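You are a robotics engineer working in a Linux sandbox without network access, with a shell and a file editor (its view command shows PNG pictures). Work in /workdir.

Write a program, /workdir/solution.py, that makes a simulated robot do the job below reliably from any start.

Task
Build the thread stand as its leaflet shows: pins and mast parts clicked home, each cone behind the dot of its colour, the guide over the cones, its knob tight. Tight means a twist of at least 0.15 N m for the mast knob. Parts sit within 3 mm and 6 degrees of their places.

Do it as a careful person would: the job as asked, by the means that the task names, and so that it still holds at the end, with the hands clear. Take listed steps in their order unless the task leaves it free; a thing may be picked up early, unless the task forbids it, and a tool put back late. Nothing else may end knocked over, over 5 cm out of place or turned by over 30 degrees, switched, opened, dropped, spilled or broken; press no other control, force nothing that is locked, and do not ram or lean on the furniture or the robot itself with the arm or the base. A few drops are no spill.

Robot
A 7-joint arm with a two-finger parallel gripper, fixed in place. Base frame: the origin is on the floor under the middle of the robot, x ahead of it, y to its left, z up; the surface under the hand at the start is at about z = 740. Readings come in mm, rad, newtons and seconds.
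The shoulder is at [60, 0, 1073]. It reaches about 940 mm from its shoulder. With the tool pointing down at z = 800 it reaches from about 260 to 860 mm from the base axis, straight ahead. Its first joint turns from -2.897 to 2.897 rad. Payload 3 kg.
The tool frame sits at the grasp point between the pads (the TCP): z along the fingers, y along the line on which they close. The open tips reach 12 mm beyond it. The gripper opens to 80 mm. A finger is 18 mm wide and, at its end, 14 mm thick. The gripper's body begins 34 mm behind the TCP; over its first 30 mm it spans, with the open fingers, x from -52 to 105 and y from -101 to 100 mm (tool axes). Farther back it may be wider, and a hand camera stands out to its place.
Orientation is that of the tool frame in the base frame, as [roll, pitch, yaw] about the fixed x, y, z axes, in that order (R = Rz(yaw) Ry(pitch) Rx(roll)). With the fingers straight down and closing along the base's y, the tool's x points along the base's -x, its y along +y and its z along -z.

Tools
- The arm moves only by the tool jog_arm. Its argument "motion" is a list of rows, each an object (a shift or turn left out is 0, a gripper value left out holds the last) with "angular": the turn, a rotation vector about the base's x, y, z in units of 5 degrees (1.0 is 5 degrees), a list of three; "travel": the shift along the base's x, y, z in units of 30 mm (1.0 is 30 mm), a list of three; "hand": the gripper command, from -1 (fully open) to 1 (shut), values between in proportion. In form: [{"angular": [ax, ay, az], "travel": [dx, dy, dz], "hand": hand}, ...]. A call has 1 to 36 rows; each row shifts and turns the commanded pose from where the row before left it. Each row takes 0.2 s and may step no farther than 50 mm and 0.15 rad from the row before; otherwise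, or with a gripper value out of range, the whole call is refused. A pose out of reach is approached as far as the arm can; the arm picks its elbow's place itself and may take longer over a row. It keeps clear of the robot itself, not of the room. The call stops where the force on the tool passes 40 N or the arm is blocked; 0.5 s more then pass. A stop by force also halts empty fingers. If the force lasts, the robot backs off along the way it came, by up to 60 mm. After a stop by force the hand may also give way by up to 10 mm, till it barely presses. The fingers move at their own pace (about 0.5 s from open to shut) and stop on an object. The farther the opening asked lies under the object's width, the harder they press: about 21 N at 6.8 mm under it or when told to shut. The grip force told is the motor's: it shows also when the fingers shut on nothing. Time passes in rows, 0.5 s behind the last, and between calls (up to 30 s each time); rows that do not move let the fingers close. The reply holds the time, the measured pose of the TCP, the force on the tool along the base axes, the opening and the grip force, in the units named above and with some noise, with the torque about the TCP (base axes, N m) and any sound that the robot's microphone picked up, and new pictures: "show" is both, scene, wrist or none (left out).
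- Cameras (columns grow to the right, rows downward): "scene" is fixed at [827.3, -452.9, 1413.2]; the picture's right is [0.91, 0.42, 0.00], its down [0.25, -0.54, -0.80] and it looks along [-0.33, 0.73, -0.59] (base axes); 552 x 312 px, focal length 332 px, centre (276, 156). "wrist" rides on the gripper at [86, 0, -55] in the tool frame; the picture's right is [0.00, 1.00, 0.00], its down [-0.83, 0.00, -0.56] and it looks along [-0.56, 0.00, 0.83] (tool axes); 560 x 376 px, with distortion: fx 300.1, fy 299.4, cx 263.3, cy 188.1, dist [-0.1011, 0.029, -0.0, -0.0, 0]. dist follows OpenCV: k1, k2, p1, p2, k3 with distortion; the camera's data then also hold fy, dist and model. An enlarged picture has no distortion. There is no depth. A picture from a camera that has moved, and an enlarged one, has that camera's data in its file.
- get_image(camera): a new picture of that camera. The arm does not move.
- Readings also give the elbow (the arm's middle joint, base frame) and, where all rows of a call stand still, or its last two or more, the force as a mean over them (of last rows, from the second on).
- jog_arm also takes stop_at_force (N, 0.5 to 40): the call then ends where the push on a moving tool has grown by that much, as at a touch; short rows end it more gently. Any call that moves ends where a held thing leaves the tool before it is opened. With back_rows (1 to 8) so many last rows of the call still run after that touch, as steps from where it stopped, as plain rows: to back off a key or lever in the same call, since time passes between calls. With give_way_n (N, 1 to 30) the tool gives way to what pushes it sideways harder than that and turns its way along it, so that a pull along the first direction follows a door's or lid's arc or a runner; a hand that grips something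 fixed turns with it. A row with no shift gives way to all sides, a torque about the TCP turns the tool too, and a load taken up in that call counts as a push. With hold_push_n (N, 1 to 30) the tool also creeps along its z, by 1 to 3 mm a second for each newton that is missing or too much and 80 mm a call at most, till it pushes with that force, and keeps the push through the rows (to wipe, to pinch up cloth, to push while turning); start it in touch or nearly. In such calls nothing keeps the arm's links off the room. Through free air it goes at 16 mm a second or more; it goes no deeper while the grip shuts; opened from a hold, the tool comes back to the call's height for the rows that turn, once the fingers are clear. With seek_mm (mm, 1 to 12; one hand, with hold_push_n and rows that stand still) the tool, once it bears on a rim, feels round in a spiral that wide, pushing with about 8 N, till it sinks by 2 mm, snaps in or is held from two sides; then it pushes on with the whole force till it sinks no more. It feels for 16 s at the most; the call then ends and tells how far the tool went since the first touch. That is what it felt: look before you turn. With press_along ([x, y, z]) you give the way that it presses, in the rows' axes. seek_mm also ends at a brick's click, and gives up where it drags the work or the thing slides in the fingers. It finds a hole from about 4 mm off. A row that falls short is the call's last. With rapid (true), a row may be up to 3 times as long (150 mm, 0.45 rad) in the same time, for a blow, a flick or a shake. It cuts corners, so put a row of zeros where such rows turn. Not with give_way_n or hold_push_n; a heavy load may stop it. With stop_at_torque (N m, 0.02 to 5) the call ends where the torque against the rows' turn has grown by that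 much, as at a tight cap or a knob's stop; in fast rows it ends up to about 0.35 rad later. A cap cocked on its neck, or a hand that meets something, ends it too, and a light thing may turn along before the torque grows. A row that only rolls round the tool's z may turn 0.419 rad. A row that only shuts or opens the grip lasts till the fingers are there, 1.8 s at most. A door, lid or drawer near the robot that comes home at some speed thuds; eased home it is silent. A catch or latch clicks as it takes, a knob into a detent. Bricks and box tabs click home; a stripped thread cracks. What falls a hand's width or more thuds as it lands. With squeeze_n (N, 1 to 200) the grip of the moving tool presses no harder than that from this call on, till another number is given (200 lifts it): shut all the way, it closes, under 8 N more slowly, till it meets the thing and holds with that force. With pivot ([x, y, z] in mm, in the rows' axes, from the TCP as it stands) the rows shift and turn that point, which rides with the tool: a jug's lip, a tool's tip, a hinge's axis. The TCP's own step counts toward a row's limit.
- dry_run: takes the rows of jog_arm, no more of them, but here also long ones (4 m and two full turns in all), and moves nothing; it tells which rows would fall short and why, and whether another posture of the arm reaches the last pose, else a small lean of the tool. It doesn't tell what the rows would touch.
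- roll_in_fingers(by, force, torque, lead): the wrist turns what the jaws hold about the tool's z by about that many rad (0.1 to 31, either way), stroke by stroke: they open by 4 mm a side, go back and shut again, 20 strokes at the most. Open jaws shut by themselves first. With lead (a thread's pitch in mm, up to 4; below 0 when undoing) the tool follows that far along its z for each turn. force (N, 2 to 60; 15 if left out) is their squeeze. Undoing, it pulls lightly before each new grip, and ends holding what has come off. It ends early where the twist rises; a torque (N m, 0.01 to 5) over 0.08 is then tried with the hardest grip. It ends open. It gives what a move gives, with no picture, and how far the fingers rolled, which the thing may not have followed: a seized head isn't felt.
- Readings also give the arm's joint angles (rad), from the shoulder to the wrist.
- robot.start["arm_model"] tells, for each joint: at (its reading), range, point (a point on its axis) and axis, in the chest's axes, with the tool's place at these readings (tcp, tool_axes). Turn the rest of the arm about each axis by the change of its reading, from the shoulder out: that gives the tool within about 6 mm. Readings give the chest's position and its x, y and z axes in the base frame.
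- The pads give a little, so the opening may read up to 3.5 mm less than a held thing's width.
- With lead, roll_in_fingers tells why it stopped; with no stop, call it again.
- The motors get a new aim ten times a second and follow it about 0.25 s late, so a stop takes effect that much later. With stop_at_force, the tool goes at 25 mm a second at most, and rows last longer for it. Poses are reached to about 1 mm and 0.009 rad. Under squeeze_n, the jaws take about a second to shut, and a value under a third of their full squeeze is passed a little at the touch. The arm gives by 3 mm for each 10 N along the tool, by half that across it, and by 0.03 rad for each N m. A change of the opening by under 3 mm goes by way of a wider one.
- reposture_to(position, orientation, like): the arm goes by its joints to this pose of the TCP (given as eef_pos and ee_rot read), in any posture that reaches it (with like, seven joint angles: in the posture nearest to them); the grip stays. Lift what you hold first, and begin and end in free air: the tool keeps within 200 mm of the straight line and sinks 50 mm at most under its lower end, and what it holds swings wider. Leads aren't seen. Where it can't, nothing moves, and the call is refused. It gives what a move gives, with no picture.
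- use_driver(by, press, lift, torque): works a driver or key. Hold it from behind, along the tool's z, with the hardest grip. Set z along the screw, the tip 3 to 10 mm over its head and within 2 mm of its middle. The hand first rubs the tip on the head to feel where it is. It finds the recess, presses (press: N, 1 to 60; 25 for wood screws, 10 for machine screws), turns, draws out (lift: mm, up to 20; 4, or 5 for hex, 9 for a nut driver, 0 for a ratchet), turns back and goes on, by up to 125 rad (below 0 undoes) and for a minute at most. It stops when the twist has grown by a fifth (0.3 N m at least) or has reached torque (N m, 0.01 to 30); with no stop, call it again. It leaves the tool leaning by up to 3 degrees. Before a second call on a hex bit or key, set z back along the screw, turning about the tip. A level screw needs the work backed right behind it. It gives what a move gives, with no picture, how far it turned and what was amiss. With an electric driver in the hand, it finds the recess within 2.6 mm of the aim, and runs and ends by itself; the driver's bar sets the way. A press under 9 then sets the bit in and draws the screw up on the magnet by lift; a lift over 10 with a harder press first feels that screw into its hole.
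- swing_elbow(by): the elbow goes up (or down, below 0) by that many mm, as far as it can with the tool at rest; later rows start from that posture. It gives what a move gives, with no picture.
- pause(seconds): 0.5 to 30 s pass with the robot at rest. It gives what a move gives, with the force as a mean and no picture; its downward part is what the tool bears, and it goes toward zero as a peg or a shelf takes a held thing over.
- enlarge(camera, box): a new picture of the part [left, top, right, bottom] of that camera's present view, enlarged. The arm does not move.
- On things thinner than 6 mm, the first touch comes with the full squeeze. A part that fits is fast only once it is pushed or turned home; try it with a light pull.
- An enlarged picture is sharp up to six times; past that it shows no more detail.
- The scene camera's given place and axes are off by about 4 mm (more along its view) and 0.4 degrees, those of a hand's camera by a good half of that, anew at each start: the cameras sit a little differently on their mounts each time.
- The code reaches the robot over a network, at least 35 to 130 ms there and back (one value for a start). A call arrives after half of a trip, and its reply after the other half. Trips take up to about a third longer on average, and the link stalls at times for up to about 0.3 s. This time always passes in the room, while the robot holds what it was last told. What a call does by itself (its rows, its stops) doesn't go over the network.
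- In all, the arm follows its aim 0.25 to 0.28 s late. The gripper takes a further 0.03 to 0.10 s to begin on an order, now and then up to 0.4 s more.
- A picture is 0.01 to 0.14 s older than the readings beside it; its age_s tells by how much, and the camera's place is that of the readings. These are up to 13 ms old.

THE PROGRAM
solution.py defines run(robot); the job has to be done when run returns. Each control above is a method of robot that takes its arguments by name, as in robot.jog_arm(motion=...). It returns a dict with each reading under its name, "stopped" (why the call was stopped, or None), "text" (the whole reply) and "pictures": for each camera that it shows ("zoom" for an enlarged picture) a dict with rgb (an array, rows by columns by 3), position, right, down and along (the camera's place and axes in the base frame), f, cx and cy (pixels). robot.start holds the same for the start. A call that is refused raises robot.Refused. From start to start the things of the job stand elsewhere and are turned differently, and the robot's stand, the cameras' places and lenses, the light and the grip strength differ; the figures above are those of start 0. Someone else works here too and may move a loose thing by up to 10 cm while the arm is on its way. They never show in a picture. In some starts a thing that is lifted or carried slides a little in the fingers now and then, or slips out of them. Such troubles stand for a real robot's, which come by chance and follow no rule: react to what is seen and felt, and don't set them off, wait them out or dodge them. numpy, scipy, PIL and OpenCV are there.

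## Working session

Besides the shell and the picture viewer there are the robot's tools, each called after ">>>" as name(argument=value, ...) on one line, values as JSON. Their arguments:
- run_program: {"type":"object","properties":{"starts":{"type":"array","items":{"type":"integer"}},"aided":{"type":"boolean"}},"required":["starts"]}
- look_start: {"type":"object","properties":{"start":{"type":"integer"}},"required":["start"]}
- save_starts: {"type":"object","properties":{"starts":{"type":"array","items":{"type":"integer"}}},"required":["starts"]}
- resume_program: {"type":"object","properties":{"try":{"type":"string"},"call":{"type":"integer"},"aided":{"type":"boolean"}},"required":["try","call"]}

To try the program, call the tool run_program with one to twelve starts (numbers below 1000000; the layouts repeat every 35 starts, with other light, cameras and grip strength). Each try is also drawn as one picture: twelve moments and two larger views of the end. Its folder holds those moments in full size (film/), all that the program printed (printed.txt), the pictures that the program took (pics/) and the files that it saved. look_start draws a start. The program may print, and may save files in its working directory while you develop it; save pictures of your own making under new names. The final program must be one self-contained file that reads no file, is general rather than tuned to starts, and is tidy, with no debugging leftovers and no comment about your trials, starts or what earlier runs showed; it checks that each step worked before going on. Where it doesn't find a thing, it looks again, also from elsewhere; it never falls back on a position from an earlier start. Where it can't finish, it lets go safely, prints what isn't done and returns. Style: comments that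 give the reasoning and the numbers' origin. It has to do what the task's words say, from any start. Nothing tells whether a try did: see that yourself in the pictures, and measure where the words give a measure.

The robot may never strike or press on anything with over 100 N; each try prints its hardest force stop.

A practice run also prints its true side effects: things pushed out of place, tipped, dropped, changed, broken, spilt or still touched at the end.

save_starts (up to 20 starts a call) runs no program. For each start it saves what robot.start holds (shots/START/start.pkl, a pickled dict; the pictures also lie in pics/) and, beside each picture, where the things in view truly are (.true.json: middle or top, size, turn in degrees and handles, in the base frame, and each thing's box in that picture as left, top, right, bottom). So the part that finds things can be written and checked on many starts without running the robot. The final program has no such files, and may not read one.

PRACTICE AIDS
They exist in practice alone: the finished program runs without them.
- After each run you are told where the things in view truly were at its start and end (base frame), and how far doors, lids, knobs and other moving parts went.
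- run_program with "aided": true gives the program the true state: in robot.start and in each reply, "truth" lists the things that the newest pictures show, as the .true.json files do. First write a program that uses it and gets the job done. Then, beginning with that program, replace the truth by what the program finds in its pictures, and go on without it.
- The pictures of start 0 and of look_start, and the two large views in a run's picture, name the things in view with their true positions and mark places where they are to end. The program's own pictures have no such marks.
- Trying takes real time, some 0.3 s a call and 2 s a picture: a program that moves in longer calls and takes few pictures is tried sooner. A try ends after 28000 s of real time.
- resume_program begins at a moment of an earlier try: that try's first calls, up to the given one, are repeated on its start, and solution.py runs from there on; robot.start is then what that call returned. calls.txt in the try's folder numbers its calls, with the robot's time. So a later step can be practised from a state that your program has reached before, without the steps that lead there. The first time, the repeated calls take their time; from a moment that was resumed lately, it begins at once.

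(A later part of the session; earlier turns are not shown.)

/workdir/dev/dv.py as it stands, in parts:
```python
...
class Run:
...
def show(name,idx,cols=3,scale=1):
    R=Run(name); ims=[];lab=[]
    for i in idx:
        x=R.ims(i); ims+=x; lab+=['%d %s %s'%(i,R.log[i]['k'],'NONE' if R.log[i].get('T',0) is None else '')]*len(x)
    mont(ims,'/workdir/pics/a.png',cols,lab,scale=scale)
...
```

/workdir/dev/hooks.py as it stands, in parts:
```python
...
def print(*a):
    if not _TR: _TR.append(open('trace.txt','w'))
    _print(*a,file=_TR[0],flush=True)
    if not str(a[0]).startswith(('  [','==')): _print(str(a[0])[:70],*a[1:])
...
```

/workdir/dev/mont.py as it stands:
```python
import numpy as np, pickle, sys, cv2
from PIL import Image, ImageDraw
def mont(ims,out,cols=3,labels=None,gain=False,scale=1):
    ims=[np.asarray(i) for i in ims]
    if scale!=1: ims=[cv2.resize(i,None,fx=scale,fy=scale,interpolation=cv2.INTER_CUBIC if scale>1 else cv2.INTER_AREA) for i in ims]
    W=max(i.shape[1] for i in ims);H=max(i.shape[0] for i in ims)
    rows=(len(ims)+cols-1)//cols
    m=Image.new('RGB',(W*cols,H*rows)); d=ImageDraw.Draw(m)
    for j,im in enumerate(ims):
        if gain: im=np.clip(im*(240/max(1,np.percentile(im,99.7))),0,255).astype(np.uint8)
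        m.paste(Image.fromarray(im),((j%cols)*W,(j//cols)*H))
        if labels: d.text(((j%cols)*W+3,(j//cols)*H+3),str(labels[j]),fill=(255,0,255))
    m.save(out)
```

```bash
cd /workdir; grep -vE "discover [0-4] " runs/026_start6/trace.txt | awk '/== 16/{p=1} p' | cut -c1-170 | awk '!/NONE/ || n++<6' | head -75
```

```text
== 16 black mast None cpu 248
  [312 578s] plan 105 black mast 0  PLATE roll 27 tilt 0 side -0 pitch 0 open 31 0.1s
  [315 583s] locate 106 MAST 1 q0.84 [240.3   6.8 -18.3] d [-0.3 -0.3 -0. ] tilt 0.0
  [315 583s] plan 107 black mast 0.0  PLATE roll 118 tilt 0 side -0 pitch 0 open 31 0.1s
  [318 586s] locate 108 MAST 1 q0.84 [240.2   6.5 -18.3] d [-0.3 -0.2 -0. ] tilt 0.0
  [318 586s] locate 109 MAST 2 q0.76 [240.    6.7 -18.3] d [ 0.   0.3 -0. ] tilt 0.0
  [318 586s] plan 110 black mast 0.0  PLATE roll 117 tilt 0 side -0 pitch 0 open 31 0.1s
  [328 597s] held 111 q87/88 foot [ -0.2  -1.1 108.2] d [-0.1 -0.2 -0.2] turn 0.5 w16.4
  [332 600s] held 112 q90/91 foot [ -0.   -1.5 108.4] d [ 0.2 -0.4  0.2] turn 0.1 w16.5
  [332 600s] target 113 PLATE [-0.2 -0.8 -0. ] q0.61
  [338 606s] held 114 q87/88 foot [ -0.1  -1.7 108.2] d [-0.1 -0.2 -0.2] turn 0.1 w16.5
  [338 606s] target 115 PLATE [-0.2  0.1  0. ] q0.64
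  [341 611s] press 4 {}  foot [  0.1  51.6 -10.2] F [-0.2  0.6 -1.4] 
  [342 611s] ! jog_arm None heard: snap at [492.1 383.8 862.6] F [-5.2 -2.8 17.1] w 16.5 
  [342 614s] press 16 {} snap foot [  0.2  51.9 -15.9] F [-5.2 -2.8 17.1] 
  [344 615s] ! jog_arm None heard: pop at [492.7 383.  910.6] F [ 0.3 -0.2  0.2] w 26.5 
== 17 mast extension None cpu 250
  [344 617s] plan 116 mast extension 0  MAST roll 33 tilt 0 side -0 pitch 0 open 23 0.1s
  [347 620s] locate 117 EXTENSION 1 q0.72 [309.9   6.7 -21.3] d [-0.5 -0.1 -0. ] tilt 0.0
  [347 620s] plan 118 mast extension 0.0  MAST roll 31 tilt 0 side 0 pitch 0 open 23 0.1s
  [348 620s] ! jog_arm None heard: thud at [679.7 133.2 892.5] F [ 0.7  0.8 -0.5] w 23.0 
  [350 625s] locate 119 EXTENSION 1 q0.73 [310.1   6.6 -21.3] d [ 0.  -0.2  0. ] tilt 0.0
  [350 625s] locate 120 EXTENSION 2 q0.75 [310.1   6.4 -21.3] d [-0.2 -0.2  0. ] tilt 0.0
  [350 625s] plan 121 mast extension 0.0  MAST roll 35 tilt 0 side 0 pitch 0 open 23 0.0s
  [362 638s] held 122 q79/85 foot [ 1.1 -0.4 86.6] d [ 0.6  0.  -0.3] turn 0.4 w9.5
  [366 642s] held 123 q61/74 foot [ 0.5 -0.2 85. ] d [-0.6  0.2 -1.6] turn 0.4 w9.5
  [366 642s] target 124 MAST [-0.2  0.1 -0. ] q0.08
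  [373 649s] held 125 q66/71 foot [ 0.1 -0.4 85.4] d [-0.5 -0.2  0.3] turn 0.3 w9.5
  [373 649s] target 126 MAST [0.1 0.1 0. ] q0.10
  [377 652s] held 127 q69/75 foot [-0.1 -0.5 86.2] d [-0.2 -0.   0.9] turn 0.2 w9.5
  [377 652s] target 128 MAST [-0.1  0.  -0. ] q0.08
  [378 655s] press 4 {}  foot [  1.1  51.9 105.5] F [ 0.8 -0.8 -0.4] 
  [379 658s] press 16 {}  foot [ 1.  51.9 45.6] F [-1.  -0.6 -0.3] 
  [380 661s] press 22 {}  foot [  1.2  51.7 -14.3] F [ 1.4  0.5 -0.7] 
mast extension: it didn't click
  [387 668s] held 129 q68/71 foot [-0.2 -0.3 86.2] d [-0.1  0.1 -0.1] turn 0.2 w9.5
  [387 668s] target 130 MAST [-0.3 -0.2 -0. ] q0.07
  [396 676s] held 131 q67/72 foot [-0.  -0.  86.5] d [0.2 0.3 0.3] turn 0.1 w9.5
  [396 676s] target 132 MAST [-0.2 -0.  -0. ] q0.07
  [400 680s] held 133 q73/73 foot [ 0.1 -0.4 86.5] d [ 0.1 -0.4  0. ] turn 0.3 w9.5
  [400 680s] target 134 MAST [-0.6  0.5 -0. ] q0.08
  [403 685s] press 4 {}  foot [  0.9  51.5 105.6] F [ 0.  -0.5  1. ] 
  [404 698s] press 8 {'rows': 36, 'seek_mm': 4}  foot [ 1.  51.4 25. ] F [-0.7  1.2  0. ] 
  [405 700s] press 16 {}  foot [  0.9  53.2 -17.2] F [-3.4 -2.2 15.8] 
  [406 703s] press 22 {}  foot [  1.1  54.3 -17.3] F [-3.2 -2.1 20.2] 
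  [407 703s] ! jog_arm stopped in row 2: the force on the tool changed by as much as was asked; the commanded pose now lies on the row's line, as far along as the tool go
== 18 guide None cpu 254
  [409 708s] plan 135 guide 0  EXTENSION roll 1 tilt 5 side -0 pitch -5 open 35 0.0s
  [412 713s] locate 136 GUIDE 1 q0.70 [ -11.  -125.9  -21.4] d [0.2 0.1 0. ] tilt 0.0 TRUE [-0.3 -0.1  0.2] 0 -48.0 y110
  [412 713s] plan 137 guide 0.0  EXTENSION roll 1 tilt 5 side -0 pitch -5 open 35 0.1s
  [415 718s] locate 138 GUIDE 1 q0.08 [ -15.6 -121.8  -21.4] d [-0.4  6.2 -0. ] tilt 0.0
guide: it is not where it was
  [427 734s] discover 139 guide True 1/1 [(-68, -141, -14, 0)] [73, 73, 73, 73] 7s
  [427 734s] plan 140 guide 0  EXTENSION roll -10 tilt 5 side 0 pitch -5 open 35 0.1s
  [430 743s] locate 141 GUIDE 1 q0.83 [ -66.  -115.4  -21.4] d [-0.1  0.1  0. ] tilt 0.0 TRUE [-0.9 -0.2  0.2] 0 -50.0 y-33
  [430 743s] plan 142 guide 0.0  EXTENSION roll -10 tilt 5 side 0 pitch -5 open 35 0.1s
  [433 751s] locate 143 GUIDE 1 q0.82 [ -66.1 -115.8  -21.4] d [-0.3 -0.2  0. ] tilt 0.0 TRUE [-0.6  0.   0.2] 0 -50.0 y-49
  [433 751s] locate 144 GUIDE 2 q0.83 [ -66.  -115.7  -22. ] d [ 0.1  0.  -0.6] tilt 0.2 TRUE [-0.7  0.   0.7] 0 -50.0 y23
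  [433 751s] plan 145 guide 0.0  EXTENSION roll -10 tilt 5 side 0 pitch -5 open 35 0.0s
  [441 760s] held 146 q65/71 foot [-9.5 -0.1 14.6] d [-0.1 -0.3  0.1] turn 0.6 w21.2 TRUE [ 0.8  0.6 -0.5] 0 -50.0 y-75
  [445 766s] held 147 q58/58 foot [-9.4 -0.  14.6] d [0.1 0.1 0. ] turn 0.5 w21.2 TRUE [-0.   0.5 -0.9] 0 -45.0 y27
  [445 766s] target 148 EXTENSION [0. 0. 0.] q0.00
  [449 769s] held 149 q55/56 foot [-9.4 -0.1 14.6] d [ 0.  -0.1 -0.1] turn 0.0 w21.2 TRUE [ 0.1  0.3 -0.6] 0 -45.0 y103
  [449 769s] target 150 EXTENSION [0. 0. 0.] q0.00
  [459 781s] press 4 {}  foot [  1.2  51.2 198.9] F [-0.4 -1.2 -0.4] 
  [460 784s] press 6 {}  foot [  0.9  51.  174.1] F [-0.1  0.3 -1. ] 
guide: it doesn't go over the square
  [466 788s] held 151 q63/64 foot [-9.4 -0.3 14.5] d [ 0.  -0.2 -0. ] turn 0.1 w21.2 TRUE [ 0.3 -0.2 -0.9] 1 -45.0 y131
  [466 788s] target 152 EXTENSION [0. 0. 0.] q0.00
  [470 792s] held 153 q53/55 foot [-9.4 -0.3 14.3] d [ 0.   0.  -0.2] turn 0.1 w21.2 TRUE [ 0.   0.2 -1. ] 1 -45.0 y-97
  [470 792s] target 154 EXTENSION [0. 0. 0.] q0.00
  [475 799s] press 4 {}  foot [  0.6  52.  198.7] F [-0.3 -0.2 -0.6] 
  [476 811s] press 8 {'rows': 36, 'seek_mm': 4}  foot [  1.3  51.9 119.1] F [ 0.3  0.4 -1.4] 
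  [477 814s] press 6 {}  foot [  0.4  51.8 104.4] F [0. 0. 4.] 
guide: it doesn't go over the square
```

View /workdir/runs/026_start6/film.png

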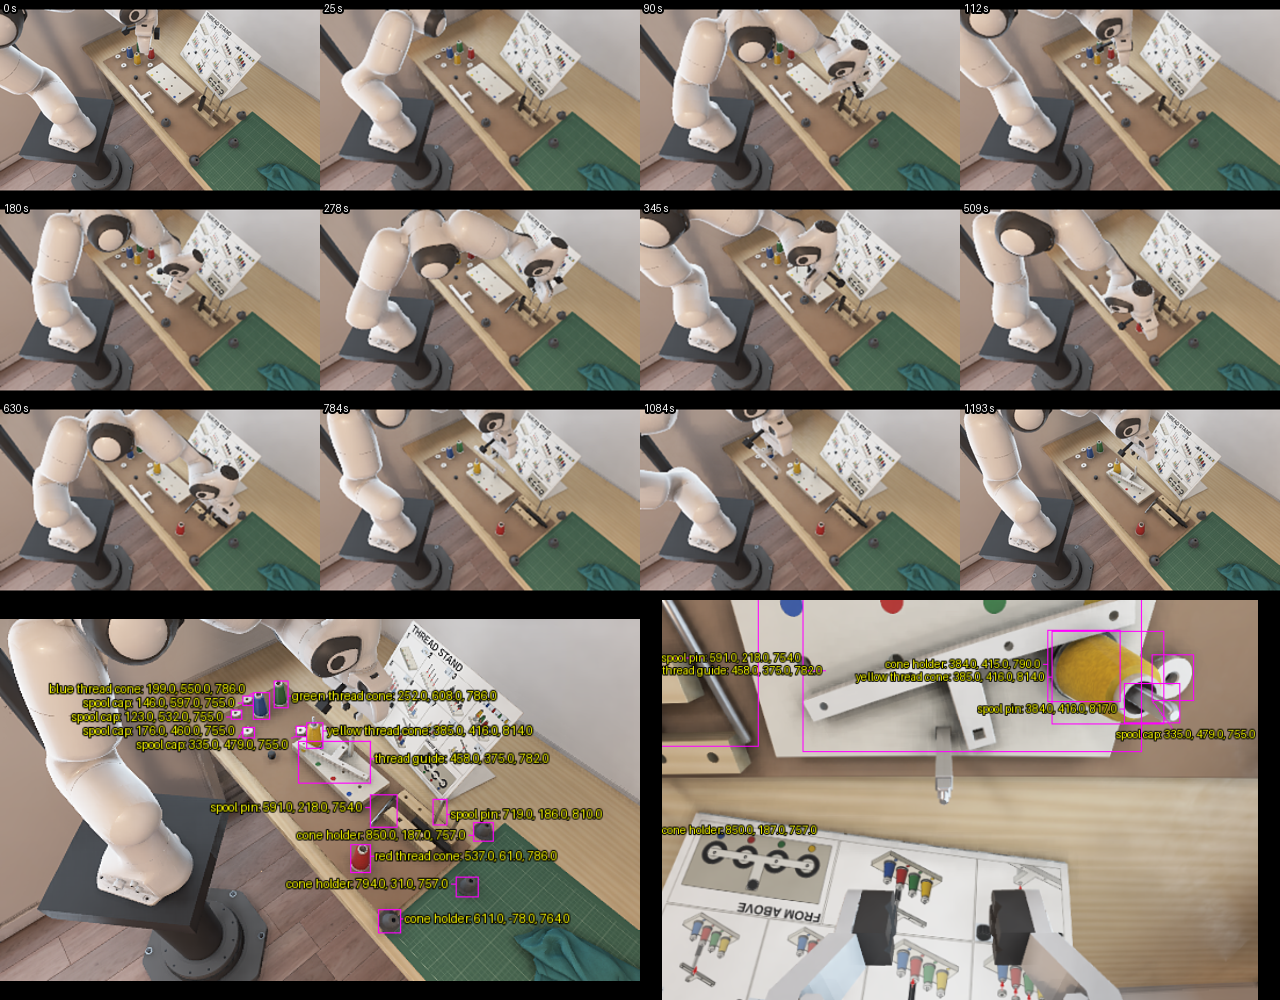

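```bash
cd /workdir; sed -n '339,350p' runs/026_start6/calls.txt | cut -c1-420; grep -l "pop" runs/0*/trace.txt | head -20; grep -h "heard: pop" runs/0*/trace.txt | cut -c1-140 | head
```

```text
339 607.3 s jog_arm
340 608.4 s pause
341 611.0 s jog_arm
342 613.6 s jog_arm
343 615.4 s jog_arm
344 616.8 s jog_arm
345 619.1 s jog_arm
346 620.3 s pause
347 620.4 s enlarge
348 623.8 s jog_arm
349 624.9 s pause
350 625.0 s enlarge
runs/015_start4/trace.txt
runs/026_start6/trace.txt
  [816 1354s] ! jog_arm None heard: pop, pop at [ 528.1  277.6 1030.9] F [ 0.   0.3 -0.6] w 22.9
  [344 615s] ! jog_arm None heard: pop at [492.7 383.  910.6] F [ 0.3 -0.2  0.2] w 26.5 
```

```bash
cd /workdir; export OMP_NUM_THREADS=1; cat > /tmp/v.py <<'EOF'
exec(open('/workdir/dev/dv.py').read())
R=Run('026_start6')
for n,p,r,j in R.joints:
    if 338<=n<=349: print(n,p,np.round(np.degrees(r),1),np.round(j,2))
show('026_start6',[114,117,119,124],2)
EOF
python3 /tmp/v.py
```

```text
339 [492.4, 383.5, 884.7] [178.9  -0.2 -44.8] [ 0.7   0.36  0.02  2.1  -0.02  0.7  -1.62]
340 [492.4, 383.4, 884.7] [178.9  -0.2 -44.8] [ 0.7   0.36  0.02  2.1  -0.02  0.7  -1.62]
341 [492.2, 383.9, 868.3] [178.9  -0.2 -44.8] [ 0.7   0.39  0.02  2.1  -0.02  0.66 -1.62]
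342 [492.1, 383.8, 862.6] [179.1  -0.2 -45. ] [ 0.7   0.4   0.03  2.1  -0.02  0.65 -1.61]
343 [494.2, 386.2, 863.0] [179.1  -0.2 -45. ] [ 0.7   0.41  0.03  2.1  -0.03  0.65 -1.61]
344 [492.7, 383.0, 910.6] [179.1  -0.2 -45. ] [ 0.69  0.31  0.04  2.1  -0.02  0.75 -1.61]
345 [709.9, 104.7, 969.7] [179.7  -7.8 -44.4] [ 0.35  0.4  -0.18  1.82 -0.06  0.86 -2.15]
346 [709.8, 104.3, 969.7] [179.8  -8.  -44.6] [ 0.35  0.4  -0.18  1.82 -0.06  0.85 -2.14]
348 [679.7, 133.2, 892.5] [-179.9   -0.1 -136.9] [ 0.55  0.51 -0.36  1.88  0.24  0.79 -0.69]
349 [679.5, 133.4, 892.3] [-180.    -0.2 -136.6] [ 0.54  0.51 -0.36  1.88  0.24  0.8  -0.7 ]
```

View /workdir/pics/a.png

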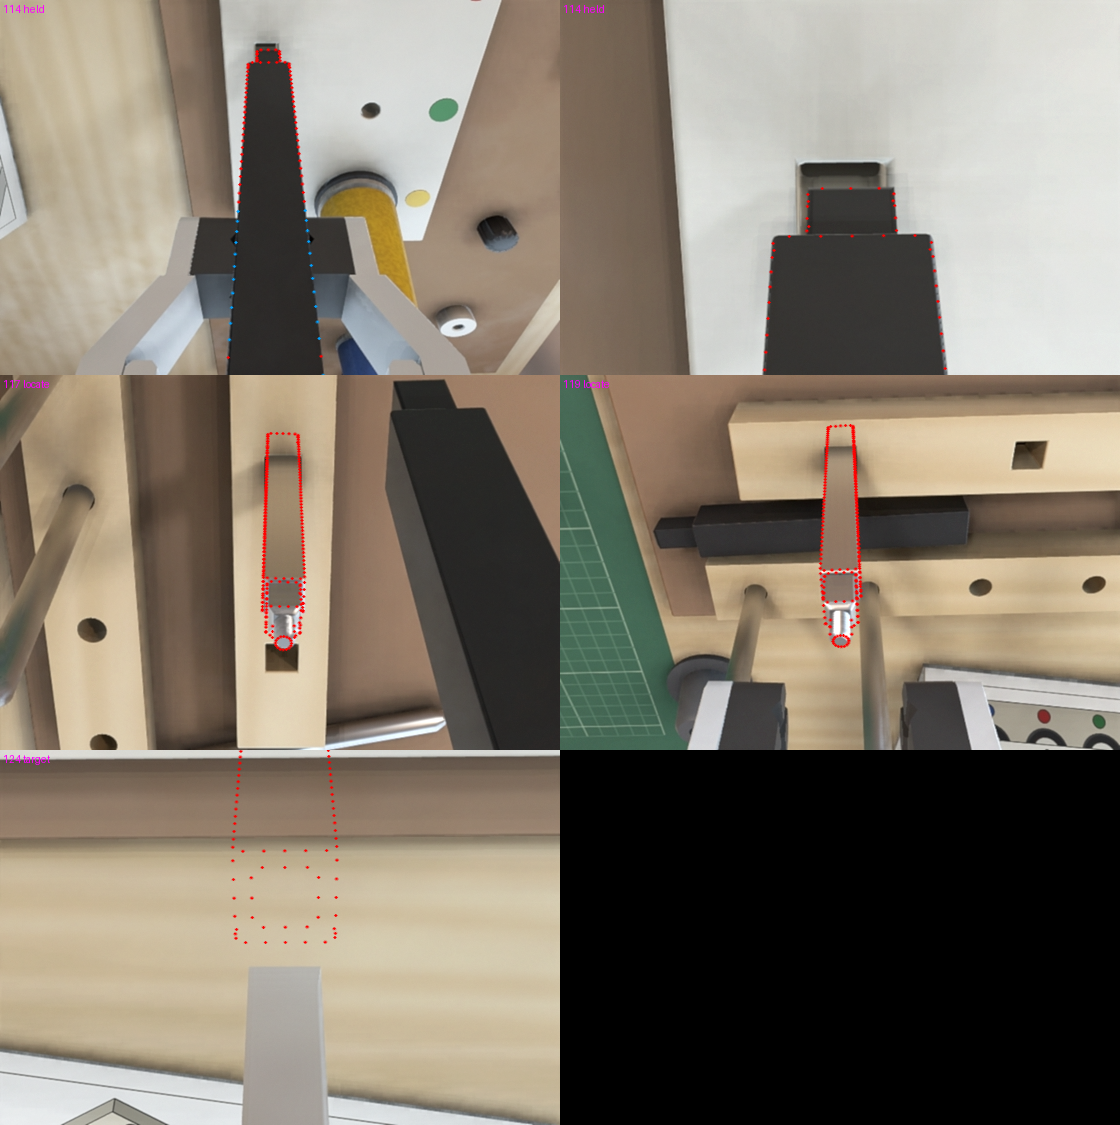

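```bash
cd /workdir; wc -l src/* dev/*.py; cat src/k_job.py
```

```text
    13 src/0_head.txt
   179 src/a_geom.py
    74 src/b_parts.py
   257 src/c_view.py
   238 src/d_arm.py
   113 src/e_plate.py
    90 src/f_world.py
   240 src/g_find.py
   176 src/h_plan.py
   241 src/j_bench.py
   605 src/k_job.py
     5 dev/build.py
    30 dev/cam0.py
    41 dev/collect.py
    58 dev/dims.py
    56 dev/dv.py
    75 dev/explib.py
   140 dev/hooks.py
    13 dev/mont.py
    12 dev/resume.py
     6 dev/sub.py
  2662 total
class Job:
    """Takes the parts one by one and seats them."""

    def __init__(self, robot):
        self.arm = Arm(robot)
        self.bench = Bench(self.arm)
        self.troubles = Trouble, robot.Refused
        self.steps = []
        self.avoid = []       # grasps that have failed in the present step
        self.reserved = []    # room that the hand will need in it
        self.slack = False    # whether the knob has been undone a little

    # Choosing and taking a part

    def plan(self, thing, seat, least=0.0, things=None, awkward=False):
        bench = self.bench
        others = [other for other in (things or bench.things()) + bench.bounds()
                  if other is not thing and other not in bench.floors[:2]]
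        return plan_grasp(thing, seat, bench.floors, others, wrist_roll(self.arm.T), self.avoid, least, awkward)

    def stopovers(self, thing, seat, least=0.0, things=None):
        """Seats on the free board from where a part is nearer to its own seat: righted, or better placed."""
        bench, part = self.bench, thing.shape
        things = [other for other in things or bench.things() if other is not thing]
        taken = bench.things(but=thing)[2:] + [step.thing for step in self.steps] + self.reserved
        goals = [seat]
        for tilt in [0] + part.lies[:1]:
            stops = []
            for yaw in range(0, 360, 45) if tilt or part is GUIDE else [0]:
                axes = turn(Z, yaw) @ turn(X, tilt)
                for place in bench.free_places(part, axes, taken):
                    stop = Seat(bench.board, place, 0, fall=6, axes=axes)
                    if angle(thing.T[:3, 2], Z) > tilt + 45 and part not in SLIM or any(
                            self.plan(Thing(part, stop.T), goal, least, things) for goal in goals):
                        stops.append(stop)
                        yield stop
            # A slim part is laid down only so as to be taken by its top and stood up.
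            goals = stops + [seat] * (part in SQUAT)

    def in_the_way(self, thing):
        """The loose neighbours that keep the hand from a part. Its room is kept free of them from then on."""
        bench = self.bench
        near = sorted((other for other in bench.loose if other is not thing and other.shape not in SLIM
                       and math.dist(other.middle, thing.middle) < 200), key=lambda other: math.dist(other.middle, thing.middle))
        for count in range(1, len(near) + 1):
            grasp = self.plan(thing, None, 0, [other for other in bench.things() if other not in near[:count]])
            if grasp:
                self.reserved = [block(grasp.T, (-60, -110, -200), (110, 110, 30))]
                way, skin = [backed(grasp.T, by) for by in (0, 25, APPROACH)], hand_skin(grasp.opening)
                return [other for other in near[:count] if min(room(T, skin, [other]) for T in way) < 2]
        return []

    def moves(self, things, seat):
        """What might be done with these parts, best first, as (thing, where to, grasp or None if there is none)."""
        # Last of all, the margins give by 3 mm.
        for least in 0, -3:
            # A toppled part goes first: it may lie in the others' way.
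            for toppled in True, False:
                group = [thing for thing in things if thing.toppled == toppled]
                # Taken lying, a slim part would hide its seat from the camera: it is stood up first.
                for thing in () if toppled and group and group[0].shape in SLIM else group:
                    yield thing, seat, self.plan(thing, seat, least)
                for thing in group:
                    for stop in self.stopovers(thing, seat) if self.plan(thing, None, least) else ():
                        yield thing, stop, self.plan(thing, stop, least)
            for thing in things:
                if thing.toppled or thing.shape in SQUAT:
                    yield thing, None, self.plan(thing, None, least, awkward=True)
        for thing in things:
            for other in self.in_the_way(thing):
                for stop in self.stopovers(other, self.outlook(other.shape)[0]):
                    yield other, stop, self.plan(other, stop)

    def choose(self, step):
        """A loose part for this step, where it can be taken to (None: just out of its corner), and how."""
        bench = self.bench
        for _ in range(2):
            things = [thing for thing in bench.loose if thing.shape is step.part and bench.dot_of(thing) == step.dot]
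            # A part that has strayed goes first: it may be in the others' way.
            things.sort(key=lambda thing: (thing.credit, np.linalg.norm(thing.middle - SHOULDER)))
            for thing, seat, grasp in self.moves(things, step.seat):
                if grasp:
                    return thing, seat, grasp
            for thing in things:
                bench.inspect(thing)
            bench.hunt(step.part)
        for thing in things:
            if thing.toppled or thing.shape.height < 40:
                self.coax(thing)
        raise Trouble("none is found that can be taken")

    def aim(self, thing, seat, grasp):
        """Look at the part from two sides, the second being where the grasp begins; give the final grasp."""
        arm, bench = self.arm, self.bench
        bench.go_see(carry(thing.T, thing.shape.core), 270, 64, [thing.middle - arm.camera(backed(grasp.T)).eye])
        views = [bench.look_at(thing)]
        for _ in range(4):
            bench.confirm(thing, views)
            grasp = self.plan(thing, seat, awkward=not seat) or self.plan(thing, seat, -3, awkward=not seat)
            if not grasp:
                raise Trouble("it can't be taken where it is")
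            start = backed(grasp.T)
            if len(views) > 1 and np.linalg.norm(start[:3, 3] - arm.place) < 12 and angle(start[:3, 0], arm.T[:3, 0]) < 20:
                break
            bench.travel(start, grasp.opening)
            views = [views[0], bench.look_at(thing)]
        return grasp

    def fetch(self, thing, seat, grasp):
        """Take the part and lift it clear."""
        arm, bench, part = self.arm, self.bench, thing.shape
        try:
            grasp = self.aim(thing, seat, grasp)
            T = grasp.T
            bench.travel(backed(T, 32), grasp.opening, step=12)
            arm.settle(backed(T, 32), 1.0)
            if arm.follow([T], step=8, stop_at_force=8):
                if np.linalg.norm(arm.place - T[:3, 3]) > 3:
                    arm.move(backed(T), step=15)
                    raise Trouble("the fingers met something")
                T = shifted(T, 2 * Z)   # the tips have touched the ground
            arm.settle(T)
            if grasp.grounded:
                arm.press(2, rows=6)
            load = Thing(part, np.linalg.inv(arm.T) @ shifted(thing.T, grasp.aside))
            load.hue = thing.hue
            if grasp.aside.any():
                arm.jog([{"hand": 1 - opening / 40} for opening in np.arange(grasp.opening, part.width, -4)])
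            arm.grip(0)
            if abs(arm.opening - part.width) > 4:
                if arm.empty:
                    bench.strike(thing)
                arm.grip(grasp.opening)
                arm.move(backed(T), step=15)
                raise Trouble("the fingers missed it")
        except self.troubles:
            self.avoid.append(grasp.T)
            raise
        bench.loose.remove(thing)
        bench.load = load
        # Out of a rack, which is 21 deep, the way is along the part.
        arm.move(shifted(arm.T, 40 * (thing.T[:3, 2] if thing.T[2, 2] > 0.99 else Z)), step=10)
        if seat or thing.toppled:
            self.check_hold()

    def check_hold(self, *views):
        """See how the part sits in the fingers by now."""
        arm, load = self.arm, self.bench.load
        view = arm.look(around(load.shape, arm.T @ load.T, 12))
        T = held(load, arm.T, [view, *views])
        if arm.empty or T is None:
            raise Trouble("it has left the fingers" if arm.empty else "it sits askew in the fingers")
        load.T = T

    # Seating it

    def release_plan(self, seat):
        bench = self.bench
        plan = plan_release(bench.load, seat, bench.things() + bench.bounds(), wrist_roll(self.arm.T))
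        return plan and plan[1]

    def above(self, seat):
        """How far the load's foot is above its final height."""
        return (self.arm.T @ self.bench.load.T)[2, 3] - seat.T[2, 3]

    def sight(self, seat, gap):
        """Look at the load and the mouth of its seat, and true both poses; tell whether the seat showed."""
        arm, load, on = self.arm, self.bench.load, seat.on
        mouth = carry(seat.T, lattice((-16, 16), (-16, 16), seat.depth + np.array([-22, gap + 10])))
        view = arm.look(mouth, self.bench.things(but=on))
        self.check_hold(view)
        view.screen.append(Thing(load.shape, arm.T @ load.T))
        T, quality = refine(on.shape, on.T, [view], (0.5, 0.5, 0.05, 0.01, 0.01, 0.01), reach=(1.5, 1, 0.7, 0.5))
        if quality > 0.45 and np.linalg.norm(T[:3, 3] - on.T[:3, 3]) < 2:
            on.T = T
        return quality > 0.3 or on.shape is EXTENSION   # the guide and the knob hide the stud

    def line_up(self, seat):
        """Bring the load just over its seat; give the tool pose for letting go."""
        arm, bench, load = self.arm, self.bench, self.bench.load
        end = self.release_plan(seat)
        if end is None:
            raise Trouble("it can't be seated the way it is held")
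        end = np.linalg.inv(seat.T) @ end @ load.T

        def tool(gap=None):
            place = end if gap is None else pose(Z * (seat.depth + gap), end[:3, :3])
            return seat.T @ place @ np.linalg.inv(load.T)

        for again in (False, True):
            # High enough for a part that has slid down in the fingers on the way.
            bench.travel(tool(30))
            arm.settle(tool(30), 1.5, load.T[:3, 3])
            if self.sight(seat, 30) or again:
                break
            bench.find_stand()
        arm.settle(tool(max(12, self.above(seat) - seat.depth)), 1.5, load.T[:3, 3])
        if arm.follow([tool(6)], step=8, stop_at_force=6):
            # It touches early, so it hangs lower than the pictures said.
            load.T = np.linalg.inv(arm.T) @ shifted(arm.T @ load.T, Z * (seat.depth - self.above(seat)))
            raise Trouble("it met its seat too early")
        if seat.push:
            self.sight(seat, 6)
        arm.settle(tool(4), 0.4 if seat.push else 0.7, load.T[:3, 3])
        return tool()

    def slide_on(self, seat):
        """Lower a part over its pin, as far as the hand has room."""
        arm = self.arm
        end = shifted(self.line_up(seat), 1.5 * Z)
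        if arm.follow([end], step=8, stop_at_force=10) and arm.place[2] > end[2, 3] + 8:
            raise Trouble("it doesn't go over its pin")

    def is_fast(self):
        """Whether the load resists a light pull."""
        return bool(self.arm.follow([shifted(self.arm.T, 7 * Z)], step=4, stop_at_force=3)) and not self.arm.empty

    def push_in(self, seat, misses):
        """Touch lightly and push home what has gone in. After a miss, feel for the hole first, wider each time."""
        arm = self.arm
        self.line_up(seat)
        arm.snapped = False
        arm.press(4)
        if misses and not arm.snapped:
            arm.press(8, rows=36, seek_mm=min(4 * misses, 8))
        elif self.above(seat) > seat.depth - 2.5:
            raise Trouble("it stands on the rim")
        arm.press(seat.push)
        if self.bench.load.shape is GUIDE:
            if abs(self.above(seat)) > 4:
                raise Trouble("it doesn't go over the square")
            return
        if not arm.snapped and self.above(seat) < seat.depth - 4:
            arm.press(seat.push + 6)
        if not arm.snapped and not (self.above(seat) < 2 and self.is_fast()):
            raise Trouble("it didn't click")

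    def screw_on(self, seat):
        """Set the knob on its stud and run it down."""
        arm = self.arm
        self.line_up(seat)
        arm.press(4)
        if abs(self.above(seat) - seat.depth) > 4:
            raise Trouble("it missed its stud")
        # The stud takes 7 turns. Stiff within 3 of them, or never, the knob is cocked or beside it.
        if arm.tighten() < 19:
            arm.roll(by=-31)
            arm.grip(0)
            if not self.is_fast():
                raise Trouble("it doesn't run down and get tight")
            if not arm.tighten():
                self.let_go(seat.T[2, 3] + KNOB.height)
                raise Trouble("it is stuck on its stud")

    def let_go(self, clear):
        """Open just enough and rise until the fingertips are over that height."""
        arm, part = self.arm, self.bench.load.shape
        self.bench.load = None
        arm.grip(part.width + 10)
        arm.follow([shifted(arm.T, Z * max(10, clear + 30 - arm.place[2]))], step=15)

    def put_down(self, stops):
        """Set the load down, by touch, on the first of these stopovers that the hand can serve."""
        arm, bench, load = self.arm, self.bench, self.bench.load
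        for stop in stops:
            end = self.release_plan(stop)
            if end is not None:
                break
        else:
            raise Trouble("there is no place to put it down")
        bench.travel(shifted(end, 35 * Z))
        arm.touch_down(end, 25)
        if arm.empty:
            raise Trouble("it has left the fingers")
        thing = Thing(load.shape, stop.T, 2.0)
        thing.hue, thing.credit = load.hue, 4
        self.let_go(carry(thing.T, load.shape.hull)[:, 2].max())
        bench.loose.append(thing)

    def seated(self, thing):
        """Whether the pictures show the part in its place; a second look is from elsewhere."""
        bench, lines = self.bench, []
        for _ in range(3):
            view = bench.look_at(thing)
            T, quality = locate(thing, [view], span=4)
            if quality > CONVINCING and np.linalg.norm(T[:3, 3] - thing.T[:3, 3]) < 5:
                return True
            lines.append(thing.middle - view.eye)
            if len(lines) < 3:
                bench.go_see(carry(thing.T, thing.shape.core), 270, 48, lines)
        return False

    def seat_load(self, step, misses):
        """Put the load on its seat, let go and see that it has stayed there."""
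        bench, part, seat, thing = self.bench, step.part, step.seat, step.thing
        if part is KNOB:
            self.screw_on(seat)
        elif seat.push:
            self.push_in(seat, misses)
        else:
            self.slide_on(seat)
        thing.T = seat.T
        self.let_go(seat.T[2, 3] + max(part.height, seat.depth))
        bench.built.append(thing)
        # What was pushed or turned home has been felt there; what is only slid on may have fallen beside its pin.
        if seat.push or self.seated(thing):
            return
        bench.built.remove(thing)
        count, bench.last_seen = len(bench.loose), thing.middle
        bench.hunt(part)
        if len(bench.loose) > count:
            raise Trouble("it has fallen off")
        print(f"{part.name}: it is neither seen in its place nor anywhere else")
        bench.built.append(thing)

    def skew(self, guide):
        """By how many degrees the guide is turned against the row of pins."""
        bench = self.bench
        bench.find_stand()
        bench.go_see(carry(guide.T, GUIDE.core), 300, 72)
        view = bench.look_at(guide, 25)
        turns = [guide.T @ pose(axes=turn(Z, by)) for by in np.arange(-15, 15.1, 0.5)]
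        fits = [refine(GUIDE, T, [view], (2, 2, 0.5, 1, 1, 2))
                for _, T in search(GUIDE, turns, lattice(range(-3, 4), range(-3, 4), [0.0]), [view], blur=0.8)]
        T, quality = max(fits, key=lambda fit: fit[1], default=(None, 0))
        if quality < CONVINCING:
            raise Trouble("it doesn't show on the mast")
        return wrap(bearing(T[:3, 0]) - bearing(bench.plate.T[:3, 0]))

    def square_guide(self, guide, knob):
        """The knob may drag the guide round in its play. If so, slacken it, turn the guide back and tighten again."""
        arm, bench = self.arm, self.bench

        def reach_for(T, part):
            bench.travel(backed(T, 40), part.width + 14)
            arm.settle(backed(T, 40))
            arm.move(T, step=8, stop_at_force=6)
            arm.settle(T)

        def turn_knob(action):
            reach_for(pose(carry(knob.T, KNOB.grip), tool_axes(bearing(knob.middle - SHOULDER) + 45)), KNOB)
            done = action()
            arm.move(shifted(arm.T, 40 * Z), step=15)
            return done

        # A knob that was slackened in a try that went wrong is tightened before anything else.
        if self.slack:
            self.slack = not turn_knob(arm.tighten)
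            return False
        skew = self.skew(guide)
        if abs(skew) < 4:   # of the 6 allowed
            return True
        self.slack = True
        turn_knob(lambda: arm.roll(by=-2))
        # The fingers take the guide's arm between the knob and the bar.
        hold = min((pose((0, -30, 13.5), tool_axes(spin)) for spin in (90, 270)),
                   key=lambda hold: abs(wrist_roll(guide.T @ hold) - 45))
        reach_for(guide.T @ pose(axes=turn(Z, skew)) @ hold, GUIDE)
        arm.grip(0)
        arm.follow([guide.T @ pose(axes=turn(Z, 1.5)) @ hold], step=4, stop_at_torque=0.3)
        arm.grip(GUIDE.width + 10)
        arm.move(shifted(arm.T, 45 * Z), step=15)
        return False

    # The whole job

    def recover(self, part):
        """After trouble: rise, and if the part has gone, find it."""
        arm, bench = self.arm, self.bench
        arm.at_rest = False
        arm.rest()
        if bench.load and arm.empty:
            part, bench.load, bench.last_seen = bench.load.shape, None, arm.place
        if not bench.load:
            arm.grip(max(arm.opening, part.width + 10))
        if arm.place[2] < BENCH + 300:
            arm.follow([shifted(arm.T, 35 * Z)], step=10)
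        arm.unwind()
        if not bench.load:
            for thing in [thing for thing in bench.loose if thing.shape is part]:
                thing.credit -= 1
                if thing.credit <= 0:
                    bench.strike(thing)
            bench.hunt(part)

    def persist(self, part, attempt, times):
        """Repeat an attempt, recovering from each trouble, until it tells that it is done."""
        shaken = False
        for _ in range(times):
            try:
                if shaken:
                    shaken = False
                    self.recover(part)
                if attempt():
                    return True
            except self.troubles as trouble:
                print(f"{part.name}: {trouble}")
                shaken = True
        return False

    def set_aside(self, seat, *context):
        """Put the load down where it is better placed for its seat."""
        load = self.bench.load
        self.put_down(self.stopovers(Thing(load.shape, self.arm.T @ load.T), seat, *context))

    def fit(self, step):
        """Get a part onto its seat, by way of a stopover if it can't be taken straight there."""
        bench, misses, cornered = self.bench, 0, False

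        def attempt():
            nonlocal misses, cornered
            if step.thing in bench.built:
                return True
            if not bench.load:
                thing, seat, grasp = self.choose(step)
                misses, cornered = 0, seat is None
                self.fetch(thing, seat, grasp)
                if seat and seat is not step.seat:
                    self.put_down([seat])
                    return False
            if bench.load.shape is not step.part or bench.dot_of(bench.load) != step.dot:
                self.set_aside(self.outlook(bench.load.shape)[0])
                return False
            if cornered or misses >= 3 or self.release_plan(step.seat) is None:
                misses = 0
                self.set_aside(step.seat)
                return False
            if misses == 2:
                bench.find_stand()
            misses += 1
            self.seat_load(step, misses - 1)
            return True

        self.avoid, self.reserved = [], []
        if not self.persist(step.part, attempt, 14):
            raise Trouble(f"the {step.part.name} could not be seated")

    def outlook(self, part):
        """The seat of the last part of a kind, and what will stand about when its turn comes."""
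        bench = self.bench
        last = max(k for k, step in enumerate(self.steps) if step.part is part)
        later = [step.part for step in self.steps[last + 1:]]
        return self.steps[last].seat, (bench.floors + bench.fixed + [step.thing for step in self.steps[:last]]
                                       + [thing for thing in bench.loose if thing.shape in later])

    def clear_the_way(self, part):
        """Move those parts of a kind to a free place that the growing stand would fence in by their turn."""
        bench = self.bench

        def attempt():
            seat, by_then = self.outlook(part)
            if bench.load:
                self.set_aside(seat, 4, by_then)
                return False
            for thing in bench.loose:
                if thing.shape is part and not self.plan(thing, seat, 4, by_then) and self.plan(thing, None):
                    for stop in self.stopovers(thing, seat, 4, by_then):
                        grasp = self.plan(thing, stop)
                        if grasp:
                            self.fetch(thing, stop, grasp)
                            self.put_down([stop])
                            return False
            return True

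        self.avoid = []
        if not self.persist(part, attempt, part.count + 4) and bench.load:
            raise Trouble(f"the {part.name} could not be put down")

    def drags(self, thing, bearings, margin):
        """Shifts of a part over free and level ground, shortest first."""
        hull, others = carry(thing.T, thing.shape.hull), self.bench.things(but=thing)
        for length, way in lattice((20, 30, 40, 50, 60, 80, 100, 120, 140, 160), bearings):
            drag = turn(Z, way) @ X * length
            steps = np.linspace(0, 1, 12)[1:, None, None] * drag
            if (not np.ptp(ground((hull + thing.middle) / 2 + steps, self.bench.floors))
                    and min(other.distance(hull + steps + 4 * Z).min() for other in others) > margin):
                yield drag

    def can_drag(self, thing, T, drag, opening):
        """Whether the hand has reach and room for drawing a part along from that tool pose."""
        skin, others = hand_skin(opening), self.bench.things(but=thing)
        return all(reachable(U, 5) and room(U, skin, others) >= 0 for U in between(T, shifted(T, drag), 10)[::-1])

    def coaxings(self, thing):
        """Tool poses with the shut fingertips on top of a part, each with a drag after which it can be taken."""
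        part, others = thing.shape, self.bench.things(but=thing)
        along = turn(Z, bearing(thing.T[:3, 2]))
        places = lattice([0, -0.3, 0.3] if thing.toppled else [0], (0, -6, 6), [0]) * (part.height, 1, 0) @ along.T
        places += (*thing.middle[:2], carry(thing.T, part.hull)[:, 2].max())
        touches = []
        for lean, place, by in itertools.product((0, -25, 25, -45), places, range(0, 360, 30)):
            R = along @ tool_axes(by, lean)
            T = pose(place - 12 * R[:, 2] + 9 * abs(R[2, 0]) * Z, R)    # the tips are 12 past the TCP and 18 wide
            if self.can_drag(thing, T, 40 * Z, 0) and self.can_drag(thing, T, 0 * Z, 0):
                touches.append(T)
        for drag in self.drags(thing, bearing(along[:, 0]) + np.arange(0, 360, 30), -3.5) if touches else ():
            T = next((T for T in touches if self.can_drag(thing, T, drag, 0)), None)
            if T is not None and self.plan(Thing(part, shifted(thing.T, drag)), None, 3, others):
                yield T, drag

    def coax(self, thing):
        """Draw a low part out of its corner by pressing lightly on it."""
        arm = self.arm
        for T, drag in self.coaxings(thing):
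            self.bench.travel(shifted(T, 50 * Z), 0)
            arm.settle(shifted(T, 20 * Z))
            arm.touch_down(T, 6)
            arm.follow([shifted(arm.T, drag)], step=6, hold_push_n=3, press_along=[0, 0, -1])
            thing.T, thing.credit = shifted(thing.T, drag), 4
            arm.move(shifted(arm.T, 50 * Z), step=15)
            raise Trouble("it had to be drawn out of its corner")

    def rake_in(self, part):
        """Draw those parts of a kind in that the fingers can't reach well, with a pin put into their bore.

        The last pin serves for this, its rack being out of the hand's way then; it stays in the hand for its own step.
        """
        arm, bench = self.arm, self.bench

        def rake(thing, seat, by_then):
            bore = Seat(thing, 5 * Z, part.height - 5)
            inward = bearing(SHOULDER - thing.middle) + np.array([0, -20, 20, -40, 40, -60, 60, -80, 80])

            def drags():
                return (drag for drag in self.drags(thing, inward, 3)
                        if self.plan(Thing(part, shifted(thing.T, drag)), seat, 4, by_then))

            if next(drags(), None) is None:
                return False
            if not bench.load:
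                options = ((pin, bore, self.plan(pin, bore)) for pin in bench.loose if pin.shape is PIN)
                option = next((option for option in options if option[2]), None)
                if not option:
                    return False
                bench.inspect(thing)
                self.fetch(*option)
            end = self.line_up(bore)
            drag = next((drag for drag in drags() if self.can_drag(thing, end, drag, arm.opening)), None)
            if drag is None:
                raise Trouble("the hand has no room to draw it in")
            if arm.follow([end], step=6, stop_at_force=3) and self.above(bore) > bore.depth - 4:
                raise Trouble("the pin doesn't go into its bore")
            arm.follow([shifted(arm.T, drag)], step=6, stop_at_force=4)
            thing.T = shifted(thing.T, (arm.place - end[:3, 3]) * (1, 1, 0))
            arm.move(shifted(arm.T, Z * (part.height + 15)), step=8)
            return True

        def attempt():
            seat, by_then = self.outlook(part)
            return not any(rake(thing, seat, by_then) for thing in list(bench.loose)
                           if thing.shape is part and thing.T[2, 2] > 0.99 and not self.plan(thing, seat, 0, by_then)
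                           and not self.plan(thing, None, 0, by_then, awkward=True))

        self.persist(part, attempt, 4)

    def leaflet(self):
        """The leaflet's steps in its order. The depths were measured by touch and in pictures."""
        plate = self.bench.plate
        pins = [Step(PIN, Seat(plate, (x, 0, -17.3), 17.3, push=14)) for x in PIN_PLACES]
        mast = Step(MAST, Seat(plate, (0, MAST_ROW, -18), 18, push=16))
        extension = Step(EXTENSION, Seat(mast.thing, 114 * Z, 20, push=16))
        return [*pins,
                *[Step(HOLDER, Seat(pin.thing, 17.3 * Z, 105.7, fall=90)) for pin in pins],
                *[Step(CONE, Seat(pin.thing, 21.5 * Z, 101.5, fall=36), dot) for dot, pin in enumerate(pins)],
                *[Step(CAP, Seat(pin.thing, 96.5 * Z, 26.5, fall=3)) for pin in pins],
                mast, extension,
                Step(GUIDE, Seat(extension.thing, 94.3 * Z, 19.7, push=6)),
                Step(KNOB, Seat(extension.thing, 108.3 * Z, 5.7, push=4))]

    def build(self):
        self.bench.survey()
        self.steps = self.leaflet()
        for part in HOLDER, CONE, CAP, GUIDE, KNOB:
            self.clear_the_way(part)
        for step in self.steps[:3]:
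            self.fit(step)
        for part in HOLDER, CAP:
            self.rake_in(part)
        for step in self.steps[3:]:
            self.fit(step)
        if not self.persist(GUIDE, lambda: self.square_guide(*[step.thing for step in self.steps[-2:]]), 8):
            raise Trouble("the knob is not tight" if self.slack else "the guide is not seen square over the cones")

    def withdraw(self):
        """Put down whatever is still held, and lift the hand clear."""
        arm, bench = self.arm, self.bench
        if bench.load:
            part, upright = bench.load.shape, np.eye(3)
            stops = [Seat(bench.board, place, 0, fall=6) for place in bench.free_places(part, upright, bench.things()[2:])]
            if not self.persist(part, lambda: not bench.load or self.put_down(stops), 3):
                # Where it is, then: down until it touches something.
                arm.follow([shifted(arm.T, -250 * Z)], step=8, stop_at_force=3)
                arm.grip(part.width + 10)
        arm.follow([shifted(arm.T, 60 * Z)], step=15)


def run(robot):
    job = Job(robot)
    try:
        job.build()
        print("The thread stand is built.")
    except (*job.troubles, Lost) as trouble:
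        left = [step.part.name for step in job.steps if step.thing not in job.bench.built]
        print(f"Not done: {trouble}." + (f" Still to be fitted: {', '.join(left)}." if left else ""))
    job.withdraw()
```

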